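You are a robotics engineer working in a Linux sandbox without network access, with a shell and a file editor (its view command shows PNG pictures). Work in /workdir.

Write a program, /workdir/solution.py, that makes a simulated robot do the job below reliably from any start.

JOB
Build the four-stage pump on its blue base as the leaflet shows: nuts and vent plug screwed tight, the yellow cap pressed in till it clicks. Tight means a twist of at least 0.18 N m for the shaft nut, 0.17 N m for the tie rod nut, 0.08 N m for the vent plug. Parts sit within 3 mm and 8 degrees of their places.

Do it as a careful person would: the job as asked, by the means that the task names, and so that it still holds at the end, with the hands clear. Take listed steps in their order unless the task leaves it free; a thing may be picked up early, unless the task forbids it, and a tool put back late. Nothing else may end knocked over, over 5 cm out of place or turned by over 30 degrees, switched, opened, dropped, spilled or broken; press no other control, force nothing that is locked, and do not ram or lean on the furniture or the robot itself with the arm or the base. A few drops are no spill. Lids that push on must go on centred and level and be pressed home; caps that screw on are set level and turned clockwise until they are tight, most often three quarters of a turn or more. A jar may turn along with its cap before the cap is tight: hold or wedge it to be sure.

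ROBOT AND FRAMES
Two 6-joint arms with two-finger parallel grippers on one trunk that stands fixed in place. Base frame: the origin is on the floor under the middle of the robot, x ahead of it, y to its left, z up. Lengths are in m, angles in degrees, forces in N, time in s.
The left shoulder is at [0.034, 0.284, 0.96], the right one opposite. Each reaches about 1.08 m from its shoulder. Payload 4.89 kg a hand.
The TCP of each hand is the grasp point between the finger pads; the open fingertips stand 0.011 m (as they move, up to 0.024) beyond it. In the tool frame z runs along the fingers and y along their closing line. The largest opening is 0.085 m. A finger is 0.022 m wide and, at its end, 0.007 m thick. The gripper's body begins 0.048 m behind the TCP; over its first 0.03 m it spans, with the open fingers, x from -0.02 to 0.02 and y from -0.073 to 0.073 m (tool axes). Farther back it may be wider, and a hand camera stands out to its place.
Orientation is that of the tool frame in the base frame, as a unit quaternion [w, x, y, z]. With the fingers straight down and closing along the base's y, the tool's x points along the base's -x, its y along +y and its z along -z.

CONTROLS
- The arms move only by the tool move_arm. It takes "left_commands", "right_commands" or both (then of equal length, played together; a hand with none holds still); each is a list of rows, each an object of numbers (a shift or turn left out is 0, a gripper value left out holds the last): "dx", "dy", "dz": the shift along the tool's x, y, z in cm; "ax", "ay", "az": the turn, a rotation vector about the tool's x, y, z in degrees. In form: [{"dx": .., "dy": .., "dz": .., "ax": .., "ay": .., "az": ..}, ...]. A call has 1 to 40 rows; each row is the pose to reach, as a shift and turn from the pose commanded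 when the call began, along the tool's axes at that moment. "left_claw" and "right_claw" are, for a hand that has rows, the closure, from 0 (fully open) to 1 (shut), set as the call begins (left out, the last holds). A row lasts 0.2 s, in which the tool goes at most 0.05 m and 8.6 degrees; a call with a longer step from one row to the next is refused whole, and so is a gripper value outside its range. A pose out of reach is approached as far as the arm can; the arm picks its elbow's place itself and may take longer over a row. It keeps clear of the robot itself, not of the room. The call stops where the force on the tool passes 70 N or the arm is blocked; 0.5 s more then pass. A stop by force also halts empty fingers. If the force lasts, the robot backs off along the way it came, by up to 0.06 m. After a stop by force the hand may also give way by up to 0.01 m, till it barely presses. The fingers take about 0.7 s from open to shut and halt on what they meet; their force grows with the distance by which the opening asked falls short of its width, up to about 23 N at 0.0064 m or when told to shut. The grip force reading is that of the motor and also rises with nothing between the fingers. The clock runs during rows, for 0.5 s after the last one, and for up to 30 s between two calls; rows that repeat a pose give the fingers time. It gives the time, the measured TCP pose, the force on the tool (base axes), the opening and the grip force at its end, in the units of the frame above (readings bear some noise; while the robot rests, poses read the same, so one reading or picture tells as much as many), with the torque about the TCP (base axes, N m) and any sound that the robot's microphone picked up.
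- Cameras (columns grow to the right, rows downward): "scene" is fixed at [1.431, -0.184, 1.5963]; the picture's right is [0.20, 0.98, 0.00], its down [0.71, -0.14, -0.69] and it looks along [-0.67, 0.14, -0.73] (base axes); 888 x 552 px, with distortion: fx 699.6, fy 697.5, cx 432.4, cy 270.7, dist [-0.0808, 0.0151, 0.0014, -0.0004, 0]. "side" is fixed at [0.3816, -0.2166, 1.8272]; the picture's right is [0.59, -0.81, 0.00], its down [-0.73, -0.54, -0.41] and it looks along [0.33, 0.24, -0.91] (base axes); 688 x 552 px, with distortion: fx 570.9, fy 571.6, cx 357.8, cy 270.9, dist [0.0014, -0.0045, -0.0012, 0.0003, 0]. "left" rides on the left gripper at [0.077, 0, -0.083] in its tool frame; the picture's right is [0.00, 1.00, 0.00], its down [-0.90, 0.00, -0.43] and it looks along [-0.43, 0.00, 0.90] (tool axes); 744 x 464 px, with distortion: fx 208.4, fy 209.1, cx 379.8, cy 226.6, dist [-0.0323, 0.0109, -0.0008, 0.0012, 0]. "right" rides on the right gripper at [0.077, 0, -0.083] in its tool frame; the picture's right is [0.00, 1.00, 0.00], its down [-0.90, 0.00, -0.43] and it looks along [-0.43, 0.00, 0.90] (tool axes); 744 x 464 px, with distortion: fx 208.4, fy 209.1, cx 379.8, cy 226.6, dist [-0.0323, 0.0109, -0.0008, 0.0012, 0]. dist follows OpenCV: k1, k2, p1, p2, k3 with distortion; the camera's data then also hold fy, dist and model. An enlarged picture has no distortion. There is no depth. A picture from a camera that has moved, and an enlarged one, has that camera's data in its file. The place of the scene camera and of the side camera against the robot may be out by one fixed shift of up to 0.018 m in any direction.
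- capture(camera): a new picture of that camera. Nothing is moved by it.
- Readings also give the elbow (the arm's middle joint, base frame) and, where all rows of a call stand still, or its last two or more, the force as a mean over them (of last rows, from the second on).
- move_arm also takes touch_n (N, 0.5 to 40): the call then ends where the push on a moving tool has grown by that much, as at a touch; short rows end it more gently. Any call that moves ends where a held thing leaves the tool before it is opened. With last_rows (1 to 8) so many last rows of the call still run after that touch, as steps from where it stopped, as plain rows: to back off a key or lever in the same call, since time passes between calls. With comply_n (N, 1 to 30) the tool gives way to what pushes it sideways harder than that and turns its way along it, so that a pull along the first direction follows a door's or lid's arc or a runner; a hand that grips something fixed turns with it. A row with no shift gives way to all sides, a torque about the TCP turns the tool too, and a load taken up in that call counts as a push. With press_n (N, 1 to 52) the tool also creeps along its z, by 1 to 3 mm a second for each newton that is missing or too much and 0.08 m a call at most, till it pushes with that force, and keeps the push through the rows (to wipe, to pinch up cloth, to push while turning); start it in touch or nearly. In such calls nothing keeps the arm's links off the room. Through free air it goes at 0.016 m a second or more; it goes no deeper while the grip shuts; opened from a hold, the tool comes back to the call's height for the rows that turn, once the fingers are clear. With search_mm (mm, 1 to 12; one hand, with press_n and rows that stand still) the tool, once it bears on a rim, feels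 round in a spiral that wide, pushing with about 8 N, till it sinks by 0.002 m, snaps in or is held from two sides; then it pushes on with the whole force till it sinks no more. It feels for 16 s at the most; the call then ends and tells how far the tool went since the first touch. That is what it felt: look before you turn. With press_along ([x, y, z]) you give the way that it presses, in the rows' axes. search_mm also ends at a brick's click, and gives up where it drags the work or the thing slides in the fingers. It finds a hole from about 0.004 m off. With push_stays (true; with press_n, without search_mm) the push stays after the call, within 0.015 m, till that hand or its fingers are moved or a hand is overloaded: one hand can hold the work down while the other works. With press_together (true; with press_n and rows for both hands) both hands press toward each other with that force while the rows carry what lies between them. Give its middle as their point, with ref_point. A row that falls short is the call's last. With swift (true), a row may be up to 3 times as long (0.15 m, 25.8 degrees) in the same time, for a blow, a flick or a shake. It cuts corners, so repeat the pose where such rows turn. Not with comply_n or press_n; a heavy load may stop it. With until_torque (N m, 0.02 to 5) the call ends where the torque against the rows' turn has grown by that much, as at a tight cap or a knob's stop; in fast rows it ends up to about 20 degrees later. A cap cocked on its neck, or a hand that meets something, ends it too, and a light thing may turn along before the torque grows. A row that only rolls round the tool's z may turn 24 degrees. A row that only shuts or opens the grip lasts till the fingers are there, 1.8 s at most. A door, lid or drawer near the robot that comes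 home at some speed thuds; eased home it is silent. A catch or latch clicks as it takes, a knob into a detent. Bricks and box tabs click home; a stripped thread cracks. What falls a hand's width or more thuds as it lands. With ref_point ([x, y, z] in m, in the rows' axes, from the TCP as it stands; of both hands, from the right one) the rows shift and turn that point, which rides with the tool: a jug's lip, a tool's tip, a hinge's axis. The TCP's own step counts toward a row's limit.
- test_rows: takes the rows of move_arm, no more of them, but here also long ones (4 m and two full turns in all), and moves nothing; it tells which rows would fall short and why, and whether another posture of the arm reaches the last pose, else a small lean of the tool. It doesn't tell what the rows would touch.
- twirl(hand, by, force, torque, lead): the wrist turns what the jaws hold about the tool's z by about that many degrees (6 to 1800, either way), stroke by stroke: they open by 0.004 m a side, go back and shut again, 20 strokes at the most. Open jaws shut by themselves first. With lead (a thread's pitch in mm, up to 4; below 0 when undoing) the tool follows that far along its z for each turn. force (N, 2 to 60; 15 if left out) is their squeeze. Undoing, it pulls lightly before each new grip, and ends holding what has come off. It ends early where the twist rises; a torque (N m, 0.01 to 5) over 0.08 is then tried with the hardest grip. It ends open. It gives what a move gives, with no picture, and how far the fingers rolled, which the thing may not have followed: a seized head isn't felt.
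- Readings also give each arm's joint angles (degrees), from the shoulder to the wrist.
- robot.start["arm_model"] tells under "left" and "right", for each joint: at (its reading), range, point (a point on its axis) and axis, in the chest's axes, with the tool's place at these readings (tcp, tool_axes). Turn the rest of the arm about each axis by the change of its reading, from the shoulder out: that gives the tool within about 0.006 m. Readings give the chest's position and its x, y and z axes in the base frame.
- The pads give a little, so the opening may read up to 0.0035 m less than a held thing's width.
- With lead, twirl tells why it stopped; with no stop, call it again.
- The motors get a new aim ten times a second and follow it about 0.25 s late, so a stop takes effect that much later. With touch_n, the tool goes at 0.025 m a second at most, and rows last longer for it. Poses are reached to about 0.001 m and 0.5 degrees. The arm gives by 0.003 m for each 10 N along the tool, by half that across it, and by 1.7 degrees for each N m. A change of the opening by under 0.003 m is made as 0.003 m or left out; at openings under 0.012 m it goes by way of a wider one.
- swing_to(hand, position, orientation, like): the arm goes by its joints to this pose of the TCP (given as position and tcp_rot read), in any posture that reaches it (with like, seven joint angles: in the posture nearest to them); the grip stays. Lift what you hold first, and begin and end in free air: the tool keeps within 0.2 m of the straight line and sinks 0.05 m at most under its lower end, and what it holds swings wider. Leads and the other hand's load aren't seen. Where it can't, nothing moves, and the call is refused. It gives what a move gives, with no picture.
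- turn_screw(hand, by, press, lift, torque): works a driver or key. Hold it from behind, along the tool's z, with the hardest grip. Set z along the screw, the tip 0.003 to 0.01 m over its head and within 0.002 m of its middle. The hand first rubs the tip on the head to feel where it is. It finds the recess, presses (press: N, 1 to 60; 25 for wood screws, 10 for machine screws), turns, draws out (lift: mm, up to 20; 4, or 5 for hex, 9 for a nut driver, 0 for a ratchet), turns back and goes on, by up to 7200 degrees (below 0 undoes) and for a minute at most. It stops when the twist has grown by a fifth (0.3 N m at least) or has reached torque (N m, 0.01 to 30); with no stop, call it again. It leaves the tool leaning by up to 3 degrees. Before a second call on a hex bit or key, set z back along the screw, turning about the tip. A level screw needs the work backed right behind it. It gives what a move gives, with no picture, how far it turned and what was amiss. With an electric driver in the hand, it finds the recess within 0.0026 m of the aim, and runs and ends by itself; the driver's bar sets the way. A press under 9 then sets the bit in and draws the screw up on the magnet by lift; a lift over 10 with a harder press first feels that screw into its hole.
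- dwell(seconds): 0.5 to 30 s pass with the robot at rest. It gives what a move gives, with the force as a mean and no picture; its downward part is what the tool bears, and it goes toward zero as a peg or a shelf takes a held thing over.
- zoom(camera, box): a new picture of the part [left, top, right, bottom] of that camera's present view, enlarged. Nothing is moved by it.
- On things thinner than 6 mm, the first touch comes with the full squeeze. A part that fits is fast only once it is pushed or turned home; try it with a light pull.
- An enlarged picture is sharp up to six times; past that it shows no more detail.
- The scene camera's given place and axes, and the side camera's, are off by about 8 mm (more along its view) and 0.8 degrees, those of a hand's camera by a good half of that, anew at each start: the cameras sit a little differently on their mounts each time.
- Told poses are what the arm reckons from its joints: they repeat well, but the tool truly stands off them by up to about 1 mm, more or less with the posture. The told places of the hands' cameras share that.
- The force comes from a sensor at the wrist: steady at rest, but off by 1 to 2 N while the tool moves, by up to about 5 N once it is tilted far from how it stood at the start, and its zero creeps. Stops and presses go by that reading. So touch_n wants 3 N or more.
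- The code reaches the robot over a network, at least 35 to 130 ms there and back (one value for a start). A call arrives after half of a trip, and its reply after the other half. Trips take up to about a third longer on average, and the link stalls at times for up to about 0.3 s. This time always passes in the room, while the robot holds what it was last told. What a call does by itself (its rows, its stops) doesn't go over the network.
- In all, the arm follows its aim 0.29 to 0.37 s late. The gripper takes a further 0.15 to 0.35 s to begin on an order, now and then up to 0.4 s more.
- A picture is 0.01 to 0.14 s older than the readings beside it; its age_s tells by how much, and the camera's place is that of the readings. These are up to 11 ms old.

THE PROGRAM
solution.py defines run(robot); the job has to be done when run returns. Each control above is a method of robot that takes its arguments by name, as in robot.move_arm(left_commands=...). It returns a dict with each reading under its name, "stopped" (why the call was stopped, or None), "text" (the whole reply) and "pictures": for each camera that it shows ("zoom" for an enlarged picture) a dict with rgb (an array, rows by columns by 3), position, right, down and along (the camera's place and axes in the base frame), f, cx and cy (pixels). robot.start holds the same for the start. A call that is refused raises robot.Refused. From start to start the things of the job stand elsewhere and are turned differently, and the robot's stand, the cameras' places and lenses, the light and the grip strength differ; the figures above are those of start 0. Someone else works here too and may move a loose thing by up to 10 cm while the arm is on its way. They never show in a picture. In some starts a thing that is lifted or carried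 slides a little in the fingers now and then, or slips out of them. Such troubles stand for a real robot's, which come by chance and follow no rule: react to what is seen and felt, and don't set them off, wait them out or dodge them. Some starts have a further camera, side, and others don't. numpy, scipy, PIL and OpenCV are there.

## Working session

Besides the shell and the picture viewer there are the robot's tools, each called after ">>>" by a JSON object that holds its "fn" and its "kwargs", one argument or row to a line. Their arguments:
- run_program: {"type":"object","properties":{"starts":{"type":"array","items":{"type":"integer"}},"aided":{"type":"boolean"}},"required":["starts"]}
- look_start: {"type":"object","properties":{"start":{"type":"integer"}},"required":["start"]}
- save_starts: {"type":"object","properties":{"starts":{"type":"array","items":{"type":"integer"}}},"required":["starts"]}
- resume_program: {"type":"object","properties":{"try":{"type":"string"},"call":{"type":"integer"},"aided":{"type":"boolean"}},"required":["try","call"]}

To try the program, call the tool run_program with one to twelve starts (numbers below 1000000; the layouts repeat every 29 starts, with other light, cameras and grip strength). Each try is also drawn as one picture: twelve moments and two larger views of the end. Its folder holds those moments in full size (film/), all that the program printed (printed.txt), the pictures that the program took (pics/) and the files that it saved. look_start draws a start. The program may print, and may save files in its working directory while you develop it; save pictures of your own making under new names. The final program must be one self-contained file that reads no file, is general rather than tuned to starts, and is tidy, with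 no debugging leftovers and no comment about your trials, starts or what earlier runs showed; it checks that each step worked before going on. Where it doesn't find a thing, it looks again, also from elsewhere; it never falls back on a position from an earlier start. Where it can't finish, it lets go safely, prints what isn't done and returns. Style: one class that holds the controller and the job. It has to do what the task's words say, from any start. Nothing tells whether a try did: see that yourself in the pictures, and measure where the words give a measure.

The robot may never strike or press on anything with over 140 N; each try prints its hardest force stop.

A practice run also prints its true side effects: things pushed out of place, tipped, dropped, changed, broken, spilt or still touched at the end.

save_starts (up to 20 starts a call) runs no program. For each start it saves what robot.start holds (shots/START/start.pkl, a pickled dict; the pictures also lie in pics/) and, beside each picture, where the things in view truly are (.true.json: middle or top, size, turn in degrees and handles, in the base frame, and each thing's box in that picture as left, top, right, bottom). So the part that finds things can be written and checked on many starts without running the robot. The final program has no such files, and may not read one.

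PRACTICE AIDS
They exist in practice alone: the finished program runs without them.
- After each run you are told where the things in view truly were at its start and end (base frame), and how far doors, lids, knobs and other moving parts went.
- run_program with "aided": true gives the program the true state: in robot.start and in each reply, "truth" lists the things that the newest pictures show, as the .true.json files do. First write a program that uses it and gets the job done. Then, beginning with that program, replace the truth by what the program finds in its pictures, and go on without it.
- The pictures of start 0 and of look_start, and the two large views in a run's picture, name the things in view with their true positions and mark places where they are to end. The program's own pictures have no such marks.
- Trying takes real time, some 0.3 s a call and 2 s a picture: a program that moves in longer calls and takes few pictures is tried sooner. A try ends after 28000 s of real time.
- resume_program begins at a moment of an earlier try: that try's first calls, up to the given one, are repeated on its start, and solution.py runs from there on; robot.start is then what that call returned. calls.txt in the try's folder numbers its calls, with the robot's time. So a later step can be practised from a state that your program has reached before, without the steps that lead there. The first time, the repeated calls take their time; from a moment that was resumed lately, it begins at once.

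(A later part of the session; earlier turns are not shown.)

>>> {"fn": "run_program", "kwargs": {
  "starts": [4,11,0],
  "aided": true
}}

```text
start 4: the program ran to its end; ended at 1075 s after 496 calls; force stops 0; side effects: none; picture: runs/013_start4/film.png
truly, at the start (base frame, m): stage impeller middle [0.788, 0.337, 0.745], turned 126.0 degrees; stage sleeve middle [0.75, 0.535, 0.745], turned 144.0 degrees; stage chamber middle [0.692, 0.031, 0.752], turned -46.0 degrees; stage impeller middle [0.682, 0.32, 0.745], turned -178.0 degrees; stage sleeve middle [0.742, 0.405, 0.745], turned 129.0 degrees; stage chamber middle [0.704, -0.346, 0.752], turned 49.0 degrees; stage impeller middle [0.724, 0.212, 0.745], turned 79.0 degrees; stage sleeve middle [0.679, 0.134, 0.745], turned 145.0 degrees; stage chamber middle [0.809, -0.09, 0.752], turned -112.0 degrees; stage impeller middle [0.886, 0.34, 0.745], turned 30.0 degrees; stage sleeve middle [0.636, 0.428, 0.745], turned 4.0 degrees; stage chamber middle [0.908, -0.237, 0.752], turned -120.0 degrees; discharge head middle [0.652, -0.155, 0.76], turned -94.0 degrees; shaft nut middle [0.678, 0.382, 0.747], turned 160.0 degrees; tie rod nut middle [0.652, 0.234, 0.747], turned -86.0 degrees; tie rod nut middle [0.89, 0.224, 0.747], turned 156.0 degrees
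truly, at the end (base frame, m): stage impeller middle [0.835, 0.1, 0.853], turned 73.0 degrees; stage sleeve middle [0.835, 0.099, 0.864], turned -159.0 degrees; stage chamber middle [0.834, 0.1, 0.812], turned -86.0 degrees; stage impeller middle [0.835, 0.1, 0.831], turned 129.0 degrees; stage sleeve middle [0.835, 0.1, 0.798], turned 74.0 degrees; stage chamber middle [0.835, 0.1, 0.856], turned 109.0 degrees; stage impeller middle [0.835, 0.1, 0.787], turned 37.0 degrees; stage sleeve middle [0.835, 0.099, 0.82], turned 104.0 degrees; stage chamber middle [0.834, 0.1, 0.79], turned -152.0 degrees; stage impeller middle [0.835, 0.1, 0.809], turned -6.0 degrees; stage sleeve middle [0.835, 0.1, 0.842], turned 62.0 degrees; stage chamber middle [0.835, 0.1, 0.834], turned -60.0 degrees; discharge head middle [0.835, 0.1, 0.886], turned -90.0 degrees; shaft nut middle [0.835, 0.1, 0.877], turned 97.0 degrees; tie rod nut middle [0.835, 0.147, 0.903], turned -153.0 degrees; tie rod nut middle [0.835, 0.053, 0.903], turned -167.0 degrees
fitted 18 calls 496 t 1075.3 cpu 41

start 11: the program ran to its end; ended at 456 s after 248 calls; force stops 0; side effects: ms chamber1 is still touched; picture: runs/013_start11/film.png
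truly, at the start (base frame, m): stage impeller middle [0.852, 0.503, 0.745], turned 159.0 degrees; stage sleeve middle [0.954, 0.284, 0.745], turned 8.0 degrees; stage chamber middle [0.786, -0.031, 0.752], turned 97.0 degrees; stage impeller middle [0.773, 0.16, 0.745], turned 62.0 degrees; stage sleeve middle [0.891, 0.378, 0.745], turned 28.0 degrees; stage chamber middle [0.867, -0.281, 0.752], turned 154.0 degrees; stage impeller middle [0.755, 0.318, 0.745], turned 36.0 degrees; stage sleeve middle [0.945, 0.334, 0.745], turned 128.0 degrees; stage chamber middle [0.721, -0.295, 0.752], turned 160.0 degrees; stage impeller middle [0.792, 0.391, 0.745], turned 92.0 degrees; stage sleeve middle [0.825, 0.318, 0.745], turned 38.0 degrees; stage chamber middle [0.808, -0.131, 0.752], turned 78.0 degrees; discharge head middle [0.93, -0.018, 0.76], turned 21.0 degrees; shaft nut middle [0.759, 0.535, 0.747], turned -102.0 degrees; tie rod nut middle [0.795, 0.229, 0.747], turned 85.0 degrees; tie rod nut middle [0.772, 0.043, 0.747], turned 11.0 degrees
truly, at the end (base frame, m): stage impeller middle [0.891, 0.147, 0.809], turned 125.0 degrees; stage sleeve middle [0.891, 0.147, 0.864], turned -54.0 degrees; stage chamber middle [0.891, 0.147, 0.79], turned 140.0 degrees; stage impeller middle [0.891, 0.147, 0.787], turned 24.0 degrees; stage sleeve middle [0.891, 0.147, 0.82], turned -7.0 degrees; stage chamber middle [0.886, 0.149, 0.862], turned 55.0 degrees; stage impeller middle [0.891, 0.147, 0.831], turned -9.0 degrees; stage sleeve middle [0.891, 0.147, 0.842], turned 84.0 degrees; stage chamber middle [0.889, 0.146, 0.834], turned -89.0 degrees; stage impeller middle [0.891, 0.147, 0.853], turned 34.0 degrees; stage sleeve middle [0.891, 0.147, 0.798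], turned 81.0 degrees; stage chamber middle [0.89, 0.146, 0.812], turned 140.0 degrees; discharge head middle [0.93, -0.018, 0.76], turned 21.0 degrees; shaft nut middle [0.759, 0.535, 0.747], turned -102.0 degrees; tie rod nut middle [0.795, 0.229, 0.747], turned 85.0 degrees; tie rod nut middle [0.772, 0.043, 0.747], turned 11.0 degrees
fitted 11 calls 248 t 455.7 cpu 37

start 0: the program ran to its end; ended at 1017 s after 509 calls; force stops 0; side effects: none; picture: runs/013_start0/film.png
truly, at the start (base frame, m): stage impeller middle [0.661, -0.101, 0.745], turned -108.0 degrees; stage sleeve middle [0.908, 0.159, 0.745], turned -70.0 degrees; stage chamber middle [0.798, -0.182, 0.752], turned 69.0 degrees; stage impeller middle [1.017, 0.356, 0.745], turned 145.0 degrees; stage sleeve middle [0.654, 0.332, 0.745], turned 100.0 degrees; stage chamber middle [0.787, -0.491, 0.752], turned 110.0 degrees; stage impeller middle [0.833, 0.173, 0.745], turned 55.0 degrees; stage sleeve middle [0.654, 0.002, 0.745], turned -180.0 degrees; stage chamber middle [0.936, 0.081, 0.752], turned 22.0 degrees; stage impeller middle [0.795, 0.344, 0.745], turned 91.0 degrees; stage sleeve middle [0.978, -0.003, 0.745], turned 28.0 degrees; stage chamber middle [0.73, -0.308, 0.752], turned 79.0 degrees; discharge head middle [0.89, -0.264, 0.76], turned -90.0 degrees; shaft nut middle [0.813, 0.08, 0.747], turned -132.0 degrees; tie rod nut middle [0.971, -0.147, 0.747], turned -135.0 degrees; tie rod nut middle [0.696, 0.062, 0.747], turned -53.0 degrees
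truly, at the end (base frame, m): stage impeller middle [0.835, -0.05, 0.787], turned -146.0 degrees; stage sleeve middle [0.835, -0.05, 0.842], turned -124.0 degrees; stage chamber middle [0.835, -0.05, 0.79], turned 29.0 degrees; stage impeller middle [0.835, -0.05, 0.853], turned 89.0 degrees; stage sleeve middle [0.835, -0.05, 0.82], turned 52.0 degrees; stage chamber middle [0.835, -0.05, 0.812], turned 69.0 degrees; stage impeller middle [0.835, -0.05, 0.831], turned 5.0 degrees; stage sleeve middle [0.835, -0.05, 0.798], turned 147.0 degrees; stage chamber middle [0.835, -0.051, 0.856], turned -28.0 degrees; stage impeller middle [0.835, -0.05, 0.809], turned 48.0 degrees; stage sleeve middle [0.835, -0.051, 0.864], turned 87.0 degrees; stage chamber middle [0.835, -0.05, 0.834], turned 29.0 degrees; discharge head middle [0.835, -0.05, 0.886], turned -90.0 degrees; shaft nut middle [0.835, -0.05, 0.877], turned 164.0 degrees; tie rod nut middle [0.835, -0.097, 0.903], turned -135.0 degrees; tie rod nut middle [0.835, -0.003, 0.903], turned -96.0 degrees
fitted 18 calls 509 t 1017.1 cpu 44
```

```bash
cd /workdir && grep -v '^  [0-9]' runs/013_start11/log.txt | grep -v 'cpu' | cut -c1-220 | head -130
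```

```text
CAL left [ 1.85  1.76 -3.81 -0.32  0.01  0.  ] bench 740.35 base [885.56 149.96 740.35   0.     0.     0.07] 
CAL right [ 2.42 -0.46  5.68 -0.13 -0.45  0.06] bench 739.98 base [885.01 149.89 739.98   0.     0.    -0.09] 
LOOSE [('cap', 1086.0, -497.0, np.float64(0.51)), ('cap', 1027.0, -165.0, np.float64(0.99)), ('chamber', 808.0, -131.0, 0.94), ('chamber', 787.0, -30.0, 0.94), ('chamber', 722.0, -294.0, 0.95), ('chamber', 867.0, -280.0,
STEP 0 impeller at call 61 
PLAN left impeller [792.47 391.02 740.     0.     0.     0.  ] 0.99 take [792.47 391.02 762.68  -0.     0.  ] leave [885.56 149.96 841.03 -39.93   0.  ] 
HITCH 0 impeller call 69 it slipped out of the fingers 
STEP 0 impeller at call 72 
PLAN left impeller [773.6  160.17 740.35   0.     0.     0.  ] 0.98 take [773.6  160.17 763.03  -0.     0.  ] leave [885.56 149.96 841.03 -39.93   0.  ] 
HELD [ 0.04  0.07 22.81] [-0.04  0.04 -0.    0.    0.   -0.  ] 0.92 
HELD [ 0.04  0.07 22.81] [-0.52  0.04  0.65  0.    0.   -0.  ] 0.93 
HELD [ 0.04  0.07 22.81] [ 0.04  0.03  0.04 -0.   -1.71 -0.  ] 0.93 
   truth ([0.885, 0.15, 0.897], 0, [0.892, 0.903]) [885.26 149.53 891.98] @136
FOOT -0.8 
SEAT [ 0.04 -0.27  0.52] 0.86 
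STEP 1 sleeve at call 85 
PLAN left sleeve [826.19 317.79 740.35   0.     0.     0.  ] 1.00 take [826.19 317.79 765.99  -0.     0.  ] leave [885.56 149.96 842.99  40.07   0.  ] 
HELD [-0.13  0.06 25.26] [0.01 0.08 0.   0.   0.   0.  ] 1.0 
HELD [-0.13  0.06 25.26] [ 0.25  0.07 -0.35  0.    0.    0.  ] 1.0 
HELD [-0.13  0.06 25.26] [ 0.3   0.07 -0.37 -0.   -0.21  0.  ] 1.0 
   truth ([0.885, 0.149, 0.898], 0, [0.892, 0.903]) [885.65 149.32 892.48] @154
FOOT -0.8 
SEAT [ 0.09 -0.27 -0.41] 0.89 
STEP 2 chamber at call 98 
PLAN left chamber [786.74 -30.3  740.     0.     0.     0.  ] 0.94 take [786.74 -30.3  768.11  -0.     0.  ] leave [885.56 149.96 842.47  40.07   0.  ] 
HELD [ 0.1   0.12 27.56] [-0.03 -0.01  0.    0.    0.    0.  ] 0.94 
HELD [ 0.1   0.12 27.56] [ 0.23 -0.   -0.4   0.    0.    0.  ] 0.94 
HELD [ 0.1   0.12 27.56] [ 0.3   0.   -0.44  0.   -0.11  0.  ] 0.94 
   truth ([0.886, 0.15, 0.905], 1, [0.892, 0.917]) [886.36 150.06 892.72] @175
FOOT -0.8 
SEAT [ 0.09 -0.13 -0.12] 0.91 
STEP 3 impeller at call 111 
PLAN left impeller [852.5  503.41 740.35   0.     0.     0.  ] 0.98 take [852.5  503.41 763.03  -0.     0.  ] leave [885.56 149.96 839.03 -39.93   0.  ] 
HELD [-0.36  0.12 22.77] [-0.06  0.01 -0.    0.   -0.    0.  ] 0.92 
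HELD [-0.36  0.12 22.77] [-0.57  0.01  0.74  0.   -0.    0.  ] 0.94 
HELD [-0.36  0.12 22.77] [ 0.03  0.01  0.09  0.   -1.77  0.  ] 0.93 
   truth ([0.887, 0.151, 0.897], 0, [0.892, 0.903]) [886.89 150.66 892.04] @194
FOOT 0.1 
SEAT [ 0.23 -0.43  0.04] 0.85 
STEP 4 sleeve at call 124 
PLAN left sleeve [890.99 378.75 740.35   0.     0.     0.  ] 0.99 take [890.99 378.75 765.99  -0.     0.  ] leave [885.56 149.96 840.99 -39.93   0.  ] 
HELD [ 0.39  0.15 24.65] [ 0.02  0.05  0.   -0.   -0.   -0.  ] 0.98 
HELD [ 0.39  0.15 24.65] [ 0.24  0.05 -0.33 -0.   -0.   -0.  ] 0.98 
HELD [ 0.39  0.15 24.65] [ 0.31  0.04 -0.37 -0.   -0.32 -0.  ] 0.98 
   truth ([0.884, 0.15, 0.897], 0, [0.892, 0.903]) [884.13 149.93 891.99] @210
FOOT -0.5 
SEAT [0.06 0.43 0.11] 0.94 
STEP 5 chamber at call 137 
PLAN left chamber [ 808.2  -130.88  740.      0.      0.      0.  ] 0.94 take [ 808.35 -130.9   768.83  -10.      4.  ] leave [885.65 150.07 845.19  50.07   4.  ] 
HELD [ 1.98  0.1  28.08] [-0.03 -0.02  0.    0.   -0.    0.  ] 0.91 
HELD [ 1.98  0.1  28.08] [ 0.18 -0.01 -0.27  0.   -0.    0.  ] 0.91 
HELD [ 1.98  0.1  28.08] [ 0.24 -0.01 -0.31 -0.   -0.1  -0.  ] 0.9 
   truth ([0.885, 0.15, 0.905], 0, [0.892, 0.917]) [885.53 150.24 892.68] @228
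FOOT -1.2 
SEAT [-0.87  0.43 -0.25] 0.84 
STEP 6 impeller at call 150 
PLAN left impeller [755.57 318.56 740.35   0.     0.     0.  ] 0.96 take [755.57 318.56 763.03  -0.     0.  ] leave [885.56 149.96 849.03 -49.93   0.  ] 
HELD [-0.35  0.1  22.93] [ 0.03 -0.    0.   -0.    0.   -0.  ] 0.97 
HELD [-0.35  0.1  22.93] [-0.22  0.01  0.41 -0.    0.   -0.  ] 0.94 
HELD [-0.35  0.1  22.93] [ 0.1  -0.    0.01  0.   -1.81 -0.  ] 0.93 
   truth ([0.886, 0.15, 0.897], 0, [0.891, 0.903]) [886.21 150.02 891.98] @245
FOOT 0.3 
SEAT [-0.22  0.39  0.44] 0.84 
STEP 7 sleeve at call 163 
PLAN left sleeve [945.62 334.41 740.35   0.     0.     0.  ] 0.98 take [945.62 334.41 765.99  -0.     0.  ] leave [885.56 149.96 862.99 -59.93   0.  ] 
HELD [ 0.29  0.1  25.32] [-0.    0.05  0.   -0.    0.    0.  ] 1.0 
HELD [ 0.29  0.1  25.32] [ 0.01  0.05 -0.01 -0.    0.    0.  ] 1.0 
HELD [ 0.29  0.1  25.32] [ 0.08  0.04 -0.05  0.   -0.33  0.  ] 1.0 
   truth ([0.885, 0.151, 0.898], 1, [0.892, 0.903]) [885.86 150.81 892.22] @265
FOOT -0.3 
SEAT [-0.06  0.28  0.14] 0.93 
STEP 8 chamber at call 176 
PLAN left chamber [ 721.82 -294.41  740.      0.      0.      0.  ] 0.95 take [ 722.22 -294.56  770.58  -20.     18.  ] leave [885.56 150.39 856.93  90.07  18.  ] 
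HELD [ 9.64  0.17 28.61] [-0.12 -0.03  0.    0.   -0.   -0.  ] 0.91 
HELD [ 9.64  0.17 28.61] [-0.26 -0.03  0.12  0.   -0.   -0.  ] 0.9 
HELD [ 9.64  0.17 28.61] [-0.18 -0.03  0.1   0.   -0.1  -0.  ] 0.91 
   truth ([0.885, 0.149, 0.907], 1, [0.894, 0.92]) [885.47 149.58 894.35] @288
FOOT 0.3 
SEAT [-1.08  0.53 -0.3 ] 0.78 
STEP 9 impeller at call 189 
PLAN left impeller [900.68 313.93 740.35   0.     0.     0.  ] 0.95 take [900.68 313.93 763.03  -0.     0.  ] leave [885.56 149.96 871.03 -49.93   0.  ] 
HELD [-0.66  0.11 22.45] [-0.01  0.01  0.    0.   -0.    0.  ] 0.97 
HELD [-0.66  0.11 22.45] [-0.29  0.01  0.42  0.   -0.    0.  ] 0.97 
HELD [-0.66  0.11 22.45] [ 0.07  0.   -0.01  0.   -1.77  0.  ] 0.92 
   truth ([0.887, 0.15, 0.898], 0, [0.892, 0.903]) [887.32 149.47 892.94] @305
FOOT -0.1 
SEAT [-0.19  0.58  0.55] 0.87 
STEP 10 sleeve at call 202 
PLAN left sleeve [954.84 283.86 740.35   0.     0.     0.  ] 0.99 take [954.84 283.86 765.99  -0.     0.  ] leave [885.56 149.96 884.99 -59.93   0.  ] 
HELD [-0.05  0.2  25.5 ] [-0.06  0.02  0.   -0.   -0.   -0.  ] 1.0 
HELD [-0.05  0.2  25.5 ] [-0.06  0.02 -0.   -0.   -0.   -0.  ] 1.0 
HELD [-0.05  0.2  25.5 ] [ 0.05  0.02 -0.07 -0.   -0.4   0.  ] 1.0 
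   truth ([0.885, 0.15, 0.898], 0, [0.892, 0.903]) [885.92 150.44 892.47] @324
FOOT -0.3 
SEAT [-0.13  0.25  0.21] 0.96 
STEP 11 chamber at call 215 
PLAN right chamber [ 867.13 -279.94  740.      0.      0.      0.  ] 0.96 take [ 867.13 -279.94  768.11   50.      0.  ] leave [836.    12.   768.09   5.     0.  ] 
HELD [-0.25  0.14 28.39] [-0.03  0.    0.   -0.    0.   -0.  ] 0.92 
HELD [-0.25  0.14 28.39] [ 0.01 -0.   -0.06 -0.    0.   -0.  ] 0.92 
HELD [-0.25  0.14 28.39] [ 0.04 -0.   -0.07 -0.   -0.04 -0.  ] 0.92 
   truth ([0.836, 0.013, 0.802], 0, [0.789, 0.814]) [836.34  13.03 789.07] @348
STEP 11 chamber at call 227 
PLAN left chamber [836.02  11.82 739.81   0.18   0.26   4.81] 1.00 take [836.15  11.74 767.92   4.81  -0.25] leave [885.56 149.96 872.47 -49.93   0.  ] 
HELD [-0.06  0.17 28.22] [-3.    0.62  0.    0.   -0.   -0.  ] 0.56 
HELD [-0.06  0.17 28.22] [-1.15  0.11 -2.65  0.   -0.   -0.  ] 0.75 
HELD [-0.06  0.17 28.22] [ 0.63  0.03 -3.65 -0.   -2.42 -0.  ] 0.96 
   truth ([0.886, 0.15, 0.901], 2, [0.887, 0.915]) [885.85 150.27 892.43] @373
HITCH 11 chamber call 248 it does not go on 
```

View /workdir/runs/013_start4/film.png

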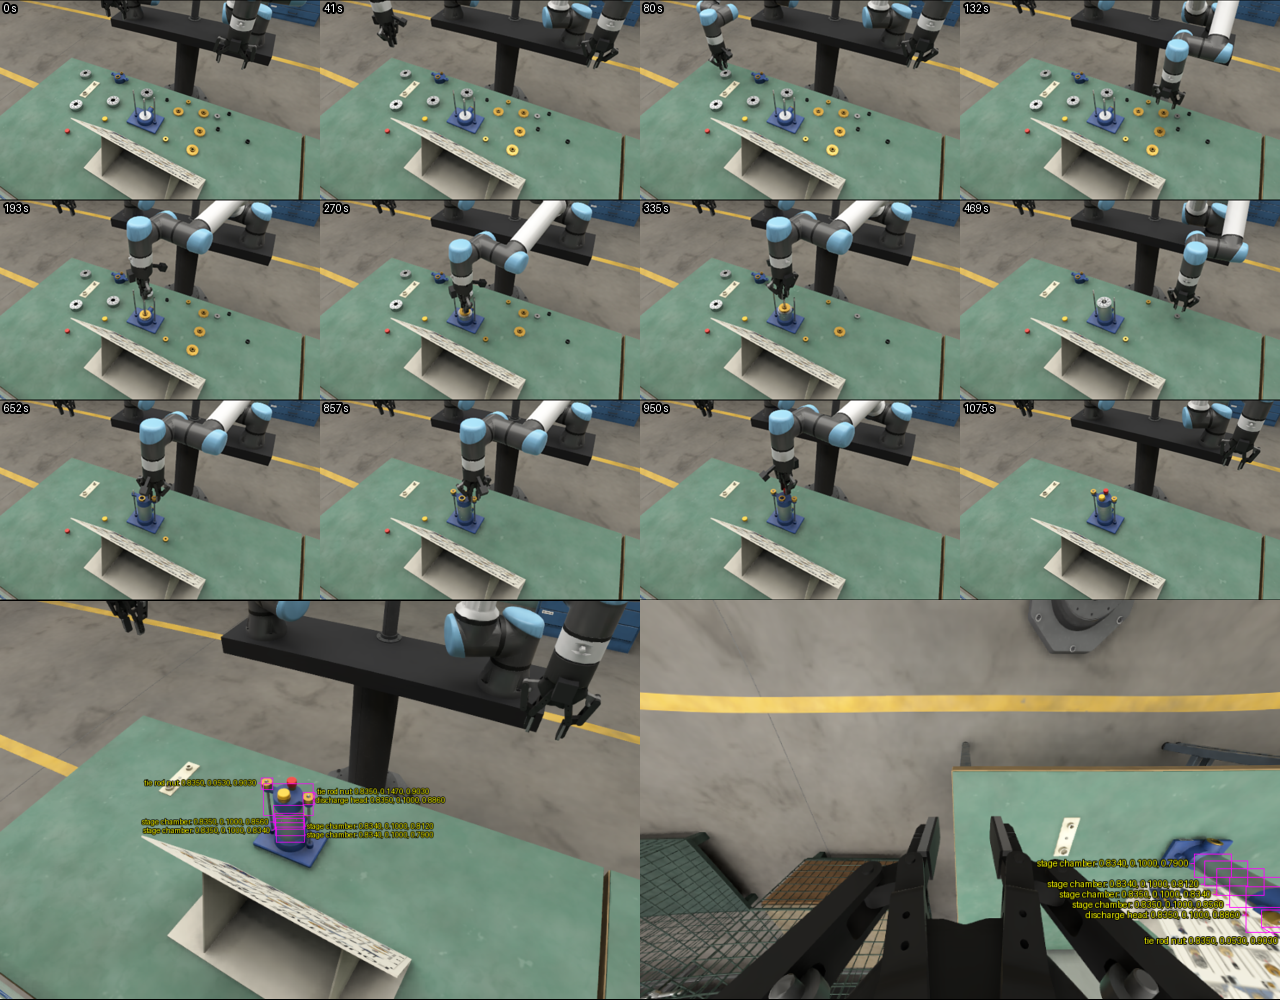

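```bash
cd /workdir && sed -n '/STEP 11 chamber at call 227/,$p' runs/013_start11/log.txt | cut -c1-420
```

```text
STEP 11 chamber at call 227 
  228 t425.7 send move_arm r 30 {} [ 558.   -518.1  1021.2     0.     -0.34] F[-0.2, 1.1, 0.2] T[-0.14, -0.03, 0.03] gap 74.0 @355
PLAN left chamber [836.02  11.82 739.81   0.18   0.26   4.81] 1.00 take [836.15  11.74 767.92   4.81  -0.25] leave [885.56 149.96 872.47 -49.93   0.  ] 
  229 t432.4 send move_arm l 30 {} [837.3   12.1  817.4    4.81  -0.33] F[-0.1, -0.2, 0.4] T[0.02, -0.01, 0.01] gap 25.6 @358
  230 t433.8 send move_arm l 1 {'left_claw': 0.13} [837.2   12.1  817.1    4.81  -0.33] F[0.1, -0.4, 0.1] T[0.04, -0.01, 0.0] gap 74.4 @359
  231 pick zoom @359
  232 t435.1 send move_arm l 1 {} [836.1   11.9  801.8    4.81  -0.33] F[0.2, -0.2, 0.4] T[0.01, 0.03, 0.01] gap 74.4 @360
  233 t437.1 send move_arm l 1 {'touch_n': 8} [836.    11.6  768.3    4.82  -0.13] F[0.1, -0.2, 0.2] T[-0.02, 0.01, 0.01] gap 74.4 @361
  234 t439.1 send move_arm l 1 {'left_claw': 1.0} [836.    11.7  768.3    4.82  -0.13] F[0.1, 0.1, 0.5] T[-0.03, 0.06, 0.0] gap 60.0 @363
  235 pick zoom @364
  236 t443.3 send move_arm l 16 {} [885.5  150.   921.3  -50.05   0.06] F[0.2, -0.6, -0.8] T[0.06, 0.04, 0.0] gap 60.0 @372
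  237 check_held zoom @373
HELD [-0.06  0.17 28.22] [-3.    0.62  0.    0.   -0.   -0.  ] 0.56 
HELD [-0.06  0.17 28.22] [-1.15  0.11 -2.65  0.   -0.   -0.  ] 0.75 
HELD [-0.06  0.17 28.22] [ 0.63  0.03 -3.65 -0.   -2.42 -0.  ] 0.96 
   truth ([0.886, 0.15, 0.901], 2, [0.887, 0.915]) [885.85 150.27 892.43] @373
  238 t444.2 send move_arm l 1 {} [885.9  149.9  915.8  -49.9   -0.05] F[-0.1, -0.3, -1.1] T[0.03, -0.03, 0.01] gap 60.0 @373
  239 t446.8 send move_arm l 11 {'touch_n': 5} [885.7  149.6  885.6  -49.9    0.16] F[0.2, -0.1, -1.4] T[0.02, 0.02, 0.0] gap 60.0 stopped in row 10 (left hand): the force on the tool changed by as much as was asked; the commanded pose now lies on the row's line, as far along as the tool got @379
  240 t447.6 send move_arm l 1 {} [885.7  149.7  886.1  -49.9    0.04] F[0.1, -0.2, -1.5] T[0.01, 0.01, 0.0] gap 60.0 @382
  241 t449.0 send move_arm l 4 {'touch_n': 5} [886.1  149.5  881.3  -49.9    0.15] F[0.3, -0.3, -1.3] T[0.06, 0.05, 0.01] gap 60.0 stopped in row 4 (left hand): the force on the tool changed by as much as was asked; the commanded pose now lies on the row's line, as far along as the tool got @386
  242 t449.8 send move_arm l 1 {} [885.9 149.4 881.6 -49.9  -0.1] F[1.9, -0.8, -0.7] T[0.02, -0.04, -0.01] gap 60.0 @389
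  243 t450.9 send move_arm l 3 {'touch_n': 5} [886.3 150.  881.  -49.9  -0.2] F[0.4, -0.5, 0.6] T[0.08, 0.0, 0.02] gap 60.0 stopped in row 3 (left hand): the force on the tool changed by as much as was asked; the commanded pose now lies on the row's line, as far along as the tool got @394
  244 t451.8 send move_arm l 1 {} [886.  149.8 881.1 -49.9  -0.1] F[2.9, -0.6, -0.4] T[0.09, -0.03, 0.03] gap 60.0 @397
  245 t452.9 send move_arm l 3 {'touch_n': 5} [886.3 149.8 881.  -49.9  -0.2] F[0.3, -0.6, 1.1] T[0.1, 0.03, 0.0] gap 60.0 stopped in row 3 (left hand): the force on the tool changed by as much as was asked; the commanded pose now lies on the row's line, as far along as the tool got @402
  246 t453.7 send move_arm l 1 {} [886.1  149.8  881.2  -49.9    0.19] F[2.7, 0.2, -0.1] T[0.01, 0.0, 0.01] gap 60.0 @406
  247 t454.8 send move_arm l 3 {'touch_n': 5} [886.4  149.7  881.1  -49.9    0.25] F[0.0, -0.2, 0.7] T[0.06, -0.03, 0.01] gap 60.0 stopped in row 3 (left hand): the force on the tool changed by as much as was asked; the commanded pose now lies on the row's line, as far along as the tool got @411
  248 t455.7 send move_arm l 1 {} [886.2  149.6  881.1  -49.9   -0.21] F[0.3, -0.1, 0.0] T[0.03, 0.03, 0.02] gap 60.0 @415
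HITCH 11 chamber call 248 it does not go on 
   cpu 1.0 @415
```

```bash
cd /workdir && sed -n '/STEP 12 /,$p' runs/013_start4/log.txt | grep -v "claw" | sed 's/move_arm//; s/the commanded pose.*//' | cut -c1-200 | awk '!/ send .*\{\} /' | head -150
```

```text
STEP 12 shaft nut at call 220 
PLAN left shaft nut [677.33 383.08 739.08   0.     0.     0.  ] 0.90 take [677.33 383.08 768.62  -0.     0.  ] leave [835.21 100.5  898.62 -49.89   0.  ] 
  224 pick zoom @378
  226 t473.6 send  l 1 {'touch_n': 8} [677.8  383.1  769.2    0.11  -0.23] F[0.0, -0.8, 0.4] T[0.11, -0.01, -0.03] gap 40.0 @380
  228 pick zoom @382
  230 check_held zoom @388
HELD [ 0.13  0.03 29.96] [-0.05  0.07  0.    0.    0.   -0.  ] 0.98 
HELD [ 0.13  0.03 29.96] [ 0.02  0.08 -0.1   0.    0.   -0.  ] 0.98 
HELD [ 0.13  0.03 29.96] [-0.07  0.07 -0.01  0.    0.15 -0.  ] 0.98 
   truth ([0.834, 0.099, 0.899], 0, [0.892, 0.906]) [834.34 100.01 891.15] @388
  232 t483.8 send  l 5 {'touch_n': 5} [835.3  100.8  906.   -50.05   0.1 ] F[0.5, -1.0, 0.8] T[0.15, 0.01, -0.04] gap 25.1 stopped in row 5 (left hand): the force on the tool changed by as much as was
FOOT 7.5 
  236 t493.4 send  l 14 {'until_torque': 0.12} [ 835.4   100.5   898.6  -177.94   -0.12] F[3.9, -0.7, 0.1] T[0.15, 0.08, 0.0] gap 25.7 @416
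  240 t503.6 send  l 14 {'until_torque': 0.12} [ 835.5   100.6   898.9  -177.94    0.12] F[0.6, -0.9, -0.3] T[0.11, 0.06, -0.01] gap 25.7 @438
  244 t513.8 send  l 14 {'until_torque': 0.12} [ 835.1   100.5   898.7  -178.51   -0.11] F[3.3, 0.2, 0.1] T[0.08, 0.02, -0.01] gap 25.7 @461
  248 t523.9 send  l 14 {'until_torque': 0.12} [ 835.1   100.5   898.7  -178.17   -0.11] F[0.3, -0.6, -0.1] T[0.09, -0.01, 0.01] gap 25.7 @483
  252 t534.3 send  l 14 {'until_torque': 0.12} [ 835.3   100.7   898.6  -178.05   -0.11] F[-0.1, -0.9, 0.1] T[0.14, -0.03, 0.0] gap 25.1 @506
  256 t545.0 send  l 14 {'until_torque': 0.12} [ 835.3   100.5   898.7  -178.05   -0.  ] F[-0.1, -0.7, 0.1] T[0.11, -0.02, 0.0] gap 25.1 @534
  260 t554.3 send  l 14 {'until_torque': 0.12} [835.1  100.6  899.   -35.64   0.04] F[-0.1, -0.6, -0.1] T[0.08, -0.07, 0.02] gap 25.1 stopped in row 10 (left hand): the torque grew by the amount asked
  264 t561.0 send  l 28 {'until_torque': 0.2} [835.1  100.5  899.4  143.17   0.11] F[0.2, -0.9, -0.4] T[0.14, 0.02, -0.03] gap 25.1 stopped in row 3 (left hand): the torque grew by the amount asked; 
  268 t575.8 send  l 31 {'until_torque': 0.31} [ 835.2   100.6   898.9  -132.61    0.21] F[-0.1, -0.8, -0.2] T[0.11, -0.03, 0.23] gap 25.7 @613
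  271 seated zoom @618
SEAT [ 0.53  0.09 -0.88] 0.93 
   cpu 0.7 @618
STEP 13 discharge head at call 271 
PLAN left discharge head [ 651.51 -155.25  740.      0.      0.     -4.37] 0.83 take [ 651.51 -155.25  769.11  -54.37    0.  ] leave [835.21 100.5  894.19 -49.89   0.  ] 
  274 pick zoom @622
  276 t590.3 send  l 2 {'touch_n': 8} [ 651.9  -154.2   768.1   -54.51    0.1 ] F[-0.4, -0.8, 0.2] T[0.11, -0.05, -0.02] gap 74.5 @624
  278 pick zoom @626
  280 check_held zoom @632
HELD [-0.72 -0.24 28.94] [-0.02  0.03 -0.    0.   -0.    0.  ] 0.81 
HELD [-0.72 -0.24 28.94] [-0.    0.   -0.04  0.   -0.    0.  ] 0.82 
HELD [-0.72 -0.24 28.94] [ 0.02 -0.   -0.05  0.   -0.03  0.  ] 0.81 
   truth ([0.835, 0.1, 0.919], 1, [0.899, 0.94]) [834.48 100.54 898.27] @632
  282 t601.4 send  l 8 {'touch_n': 5} [835.2  101.4  894.2  -49.9   -0.05] F[-0.2, -1.1, -2.6] T[0.1, -0.01, -0.03] gap 59.7 @639
FOOT -1.2 
  284 seated zoom @643
SEAT [ 0.28  0.55 -0.03] 0.8 
   cpu 0.9 @643
STEP 14 tie rod nut at call 284 
PLAN left tie rod nut [651.81 234.39 739.08   0.     0.     0.  ] 0.98 take [651.81 234.39 766.34  -0.     0.  ] leave [835.12 147.5  922.34   0.11   0.  ] 
  287 pick zoom @647
  289 t611.6 send  l 1 {'touch_n': 8} [651.9  234.1  766.1   -0.11  -0.34] F[-0.2, -1.1, -0.2] T[0.15, -0.04, -0.02] gap 36.5 @648
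  291 pick zoom @650
  293 check_held zoom @654
HELD [-0.01  0.04 27.03] [-0.01  0.04  0.    0.    0.    0.  ] 0.98 
HELD [-0.01  0.04 27.03] [ 0.66  0.06 -0.96  0.    0.    0.  ] 0.98 
HELD [-0.01  0.04 27.03] [ 0.78  0.07 -1.02  0.   -0.31  0.  ] 0.98 
   truth ([0.835, 0.147, 0.928], 0, [0.921, 0.936]) [835.22 147.92 920.74] @654
  295 t621.0 send  l 6 {'touch_n': 5} [835.1  147.6  928.3    0.34   0.11] F[-0.2, -1.2, 0.8] T[0.18, -0.05, -0.04] gap 21.9 stopped in row 6 (left hand): the force on the tool changed by as much as w
FOOT 6.0 
  299 t630.2 send  l 14 {'until_torque': 0.12} [ 835.1   147.7   921.9  -175.07    0.11] F[-0.1, -0.9, 0.0] T[0.15, 0.02, -0.01] gap 21.9 @684
  303 t641.0 send  l 14 {'until_torque': 0.12} [ 835.4   147.6   923.   -175.07   -0.  ] F[0.5, -1.0, 2.4] T[0.12, 0.04, 0.0] gap 21.9 @710
  307 t651.7 send  l 14 {'until_torque': 0.12} [ 835.1   147.7   922.2  -175.18    0.23] F[-0.1, -1.4, 0.0] T[0.21, 0.01, -0.02] gap 21.9 @737
  311 t662.0 send  l 14 {'until_torque': 0.12} [ 835.3   147.4   922.   -174.73   -0.  ] F[-0.2, -1.5, -0.6] T[0.21, 0.0, -0.01] gap 21.9 @765
  315 t672.2 send  l 14 {'until_torque': 0.12} [ 835.1   147.7   922.6  -174.84    0.12] F[-0.2, -0.9, -0.5] T[0.17, 0.01, -0.01] gap 21.9 @792
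  319 t682.3 send  l 14 {'until_torque': 0.12} [ 835.3   147.6   922.1  -175.07   -0.12] F[3.1, -0.1, -0.2] T[0.12, 0.0, -0.01] gap 21.9 @819
  323 t693.2 send  l 14 {'until_torque': 0.12} [ 835.    147.6   923.   -107.57   -0.02] F[0.2, -2.1, 0.2] T[0.29, 0.07, -0.08] gap 21.3 stopped in row 13 (left hand): the torque grew by the amount as
  326 seated zoom @855
SEAT [ 0.36 -0.03 -0.77] 0.95 
   cpu 0.6 @855
STEP 15 tie rod nut at call 326 
PLAN left tie rod nut [889.27 224.33 739.08   0.     0.     0.  ] 0.98 take [889.27 224.33 766.34  -0.     0.  ] leave [835.3   53.5  922.34   0.11   0.  ] 
  329 pick zoom @859
  331 t704.0 send  l 1 {'touch_n': 8} [889.8  224.   766.6    0.    -0.11] F[0.2, -1.4, 0.4] T[0.2, 0.02, -0.01] gap 36.5 @860
  333 pick zoom @862
  335 check_held zoom @866
HELD [ 0.    0.11 27.5 ] [ 0.04 -0.03  0.    0.   -0.    0.  ] 0.99 
HELD [ 0.    0.11 27.5 ] [ 0.57 -0.01 -0.79  0.   -0.    0.  ] 0.99 
HELD [ 0.    0.11 27.5 ] [ 0.72 -0.01 -0.89  0.   -0.34  0.  ] 0.99 
   truth ([0.835, 0.053, 0.929], 0, [0.921, 0.936]) [835.5   53.49 920.37] @866
  337 t712.9 send  l 6 {'touch_n': 5} [835.4   53.6  928.4   -0.     0.11] F[0.2, -0.7, 0.4] T[0.14, 0.02, -0.02] gap 21.9 stopped in row 6 (left hand): the force on the tool changed by as much as was
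FOOT 6.1 
  341 t722.1 send  l 14 {'until_torque': 0.12} [835.4   53.4  922.6  178.97   0.12] F[0.0, -0.9, 0.2] T[0.13, -0.01, 0.0] gap 21.6 @898
  345 t732.3 send  l 14 {'until_torque': 0.12} [835.5   53.5  921.8  178.74   0.12] F[0.4, -1.4, 0.1] T[0.19, 0.01, 0.01] gap 21.6 @925
  349 t742.4 send  l 14 {'until_torque': 0.12} [835.4   53.6  923.2  178.74  -0.11] F[0.7, -1.6, 3.0] T[0.2, 0.02, -0.01] gap 21.6 @954
  353 t752.9 send  l 14 {'until_torque': 0.12} [834.8   53.5  922.   178.62   0.  ] F[0.1, -1.1, -0.1] T[0.18, 0.03, 0.0] gap 21.3 @986
  357 t763.1 send  l 14 {'until_torque': 0.12} [835.7   53.5  922.8  178.4   -0.11] F[1.5, -2.0, 2.8] T[0.21, 0.09, 0.0] gap 21.6 @1018
  361 t775.4 send  l 14 {'until_torque': 0.12} [835.1   53.6  922.   178.74  -0.23] F[0.6, -1.6, 0.2] T[0.25, 0.05, 0.04] gap 21.3 @1060
  365 t783.3 send  l 14 {'until_torque': 0.12} [835.4   53.1  923.3  111.51   0.22] F[0.4, -1.5, 0.5] T[0.21, 0.01, -0.08] gap 21.3 stopped in row 3 (left hand): the torque grew by the amount asked; 
  368 seated zoom @1085
SEAT [ 0.59 -0.07 -0.27] 0.98 
  370 t790.6 send  l 1 {'touch_n': 8} [835.    53.4  923.2    0.46   0.12] F[0.1, -1.1, 0.5] T[0.16, 0.03, -0.02] gap 30.5 @1087
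  373 t797.9 send  l 28 {'until_torque': 0.19} [835.4   53.6  922.5   66.33   0.1 ] F[0.2, -0.8, 0.3] T[0.11, 0.02, -0.15] gap 21.3 stopped in row 8 (left hand): the torque grew by the amount asked; 
  377 t812.2 send  l 31 {'until_torque': 0.3} [ 835.3    53.4   922.   -135.95    0.04] F[0.2, -1.1, 0.6] T[0.14, 0.06, 0.07] gap 21.9 @1172
  381 t819.9 send  l 1 {'touch_n': 8} [835.2  147.7  923.3    0.11   0.11] F[0.1, -1.1, 0.5] T[0.16, 0.02, -0.02] gap 30.0 @1180
  384 t834.4 send  l 28 {'until_torque': 0.19} [ 835.3   147.7   922.7  -174.84    0.11] F[-0.3, -1.1, 0.5] T[0.13, -0.04, 0.16] gap 21.6 @1241
  388 t842.4 send  l 28 {'until_torque': 0.19} [835.2  147.4  923.4  129.84  -0.06] F[-0.2, -1.2, 0.0] T[0.17, -0.01, -0.06] gap 21.6 stopped in row 3 (left hand): the torque grew by the amount asked;
  392 t857.0 send  l 31 {'until_torque': 0.3} [ 835.4   147.9   922.1  -129.95   -0.11] F[-0.7, -1.1, 0.8] T[0.15, -0.07, 0.04] gap 21.6 @1322
  396 t864.6 send  l 1 {'touch_n': 8} [835.4   53.6  922.7   -0.11  -0.11] F[-0.4, -1.3, 0.6] T[0.19, -0.05, -0.01] gap 30.0 @1330
  399 t869.3 send  l 28 {'until_torque': 0.19} [835.4   53.8  922.6  145.81   0.08] F[-0.2, -0.6, 0.3] T[0.09, -0.09, -0.05] gap 21.6 stopped in row 2 (left hand): the torque grew by the amount asked;
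  403 t883.1 send  l 31 {'until_torque': 0.3} [ 835.6    53.8   922.4  -135.95    0.06] F[-0.1, -0.9, 0.3] T[0.13, -0.01, 0.07] gap 21.9 @1400
   cpu 1.2 @1406
STEP 16 vent plug at call 405 
PLAN right vent plug [1041.39 -173.61  740.      0.      0.      0.  ] 1.00 take [1037.91 -173.61  775.7    -0.     26.  ] leave [832.52 -36.   776.08  -0.    26.  ] 
  409 pick zoom @1416
  411 t905.4 send  r 1 {'touch_n': 8} [1038.3  -173.6   776.2    -0.27   25.88] F[-0.3, 0.5, 0.0] T[-0.03, -0.02, 0.02] gap 34.3 @1418
  413 pick zoom @1420
  415 check_held zoom @1424
HELD [12.08  0.25 33.9 ] [ 0.11  0.02  0.    0.   -0.    0.  ] 0.92 
HELD [12.08  0.25 33.9 ] [ 0.89  0.   -0.51  0.   -0.    0.  ] 0.91 
HELD [12.08  0.25 33.9 ] [ 2.64  0.03 -1.21  0.   -2.2   0.  ] 0.98 
   truth None [837.05 -35.64 790.92] @1425
  416 t914.5 send  r 2 {'touch_n': 5} [833.1  -35.8  776.2    0.09  26.24] F[-0.2, 0.5, 1.2] T[-0.04, -0.01, 0.01] gap 19.7 @1427
   cpu 1.3 @1428
STEP 16 vent plug at call 417 
  421 find_seat zoom @1436
PLAN left vent plug [837.25 -35.63 740.45  -0.08  -0.05   0.01] 1.00 take [837.22 -35.58 773.79   0.01   0.05] leave [816.51 100.47 931.42   0.11   0.  ] 
  424 pick zoom @1439
  426 t938.2 send  l 1 {'touch_n': 8} [836.3  -35.4  772.1   -0.23   0.11] F[-0.1, -1.2, 0.9] T[0.17, 0.0, -0.01] gap 34.0 @1441
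  428 pick zoom @1443
  430 check_held zoom @1448
HELD [-0.24  0.08 33.1 ] [-0.11  0.16  0.   -0.   -0.   -0.  ] 0.95 
HELD [-0.24  0.08 33.1 ] [ 1.38  0.   -2.18 -0.   -0.   -0.  ] 0.96 
HELD [-0.24  0.08 33.1 ] [ 1.76  0.01 -2.33 -0.   -1.02 -0.  ] 0.98 
   truth None [816.19 100.74 913.9 ] @1448
  432 t946.6 send  l 3 {'touch_n': 5} [815.6  100.9  935.1   -0.23   0.11] F[0.1, -1.0, 2.1] T[0.15, -0.02, 0.01] gap 19.7 stopped in row 3 (left hand): the force on the tool changed by as much as was
FOOT 3.7 
  436 t956.2 send  l 14 {'until_torque': 0.12} [ 816.6   100.8   930.5  -178.28    0.  ] F[-0.8, -1.2, 0.8] T[0.12, -0.07, -0.01] gap 19.7 @1489
  440 t966.1 send  l 14 {'until_torque': 0.12} [ 816.1   101.    930.8  -178.4     0.11] F[-0.6, -0.6, 0.5] T[0.08, -0.01, 0.01] gap 20.0 @1518
  444 t976.2 send  l 14 {'until_torque': 0.12} [ 816.   100.8  931.1 -178.4   -0. ] F[-0.7, -0.4, 0.8] T[0.05, -0.03, 0.02] gap 19.7 @1547
  448 t984.5 send  l 14 {'until_torque': 0.12} [816.1  101.1  932.2   53.75  -0.05] F[0.1, -0.5, 1.6] T[0.08, 0.03, -0.06] gap 19.7 stopped in row 6 (left hand): the torque grew by the amount asked; 
  452 t990.5 send  l 28 {'until_torque': 0.1} [816.   101.   932.5  144.25   0.04] F[-0.7, -0.6, 0.5] T[0.08, -0.05, -0.13] gap 19.7 stopped in row 3 (left hand): the torque grew by the amount asked; 
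  456 t996.9 send  l 31 {'until_torque': 0.21} [816.1  101.1  932.3   81.4   -0.07] F[0.3, -0.6, 0.7] T[0.05, 0.01, -0.11] gap 20.0 stopped in row 4 (left hand): the torque grew by the amount asked; 
  459 seated zoom @1608
SEAT [ 0.61  0.13 -1.7 ] 1.0 
   cpu 1.3 @1608
STEP 17 cap at call 459 
PLAN right cap [912.2  -66.23 739.08   0.     0.     0.  ] 0.99 take [912.1  -66.25 770.6   10.     2.  ] leave [835.9  -35.99 771.91  -5.     2.  ] 
  463 pick zoom @1617
  465 t1018.3 send  r 1 {'touch_n': 8} [912.4  -67.2  771.6   10.33   1.96] F[-0.6, 1.0, 0.6] T[-0.12, -0.07, 0.03] gap 37.5 @1619
  467 pick zoom @1620
  469 check_held zoom @1623
HELD [ 0.94  0.3  31.36] [ 0.03 -0.01  0.   -0.   -0.   -0.  ] 1.0 
HELD [ 0.94  0.3  31.36] [ 0.8  -0.05 -1.06 -0.   -0.   -0.  ] 1.0 
HELD [ 0.94  0.3  31.36] [ 1.12 -0.06 -1.33  0.   -0.58  0.  ] 1.0 
   truth None [836.2  -35.52 790.02] @1623
  470 t1025.3 send  r 2 {'touch_n': 5} [836.1  -36.1  771.9   -5.04   2.18] F[-0.2, 0.9, 0.5] T[-0.08, 0.0, 0.02] gap 23.5 @1625
   cpu 1.0 @1626
STEP 17 cap at call 471 
  475 find_seat zoom @1634
PLAN left cap [836.38 -35.83 740.52  -0.12  -0.26  -4.86] 1.00 take [836.24 -35.76 771.68  -4.86   0.26] leave [849.51 100.53 928.23   0.11   0.  ] 
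  478 pick zoom @1637
  480 t1049.0 send  l 1 {'touch_n': 8} [835.8  -35.3  769.7   -4.93   0.24] F[-0.4, -0.4, 1.0] T[0.04, -0.05, 0.0] gap 37.5 @1639
  482 pick zoom @1641
  484 check_held zoom @1645
HELD [-0.35  0.1  30.86] [ 0.01 -0.03 -0.    0.    0.   -0.  ] 1.0 
HELD [-0.35  0.1  30.86] [ 0.81 -0.   -1.27  0.    0.   -0.  ] 1.0 
HELD [-0.35  0.1  30.86] [ 0.96  0.   -1.4   0.   -0.3  -0.  ] 1.0 
   truth None [849.68 100.28 912.26] @1645
```

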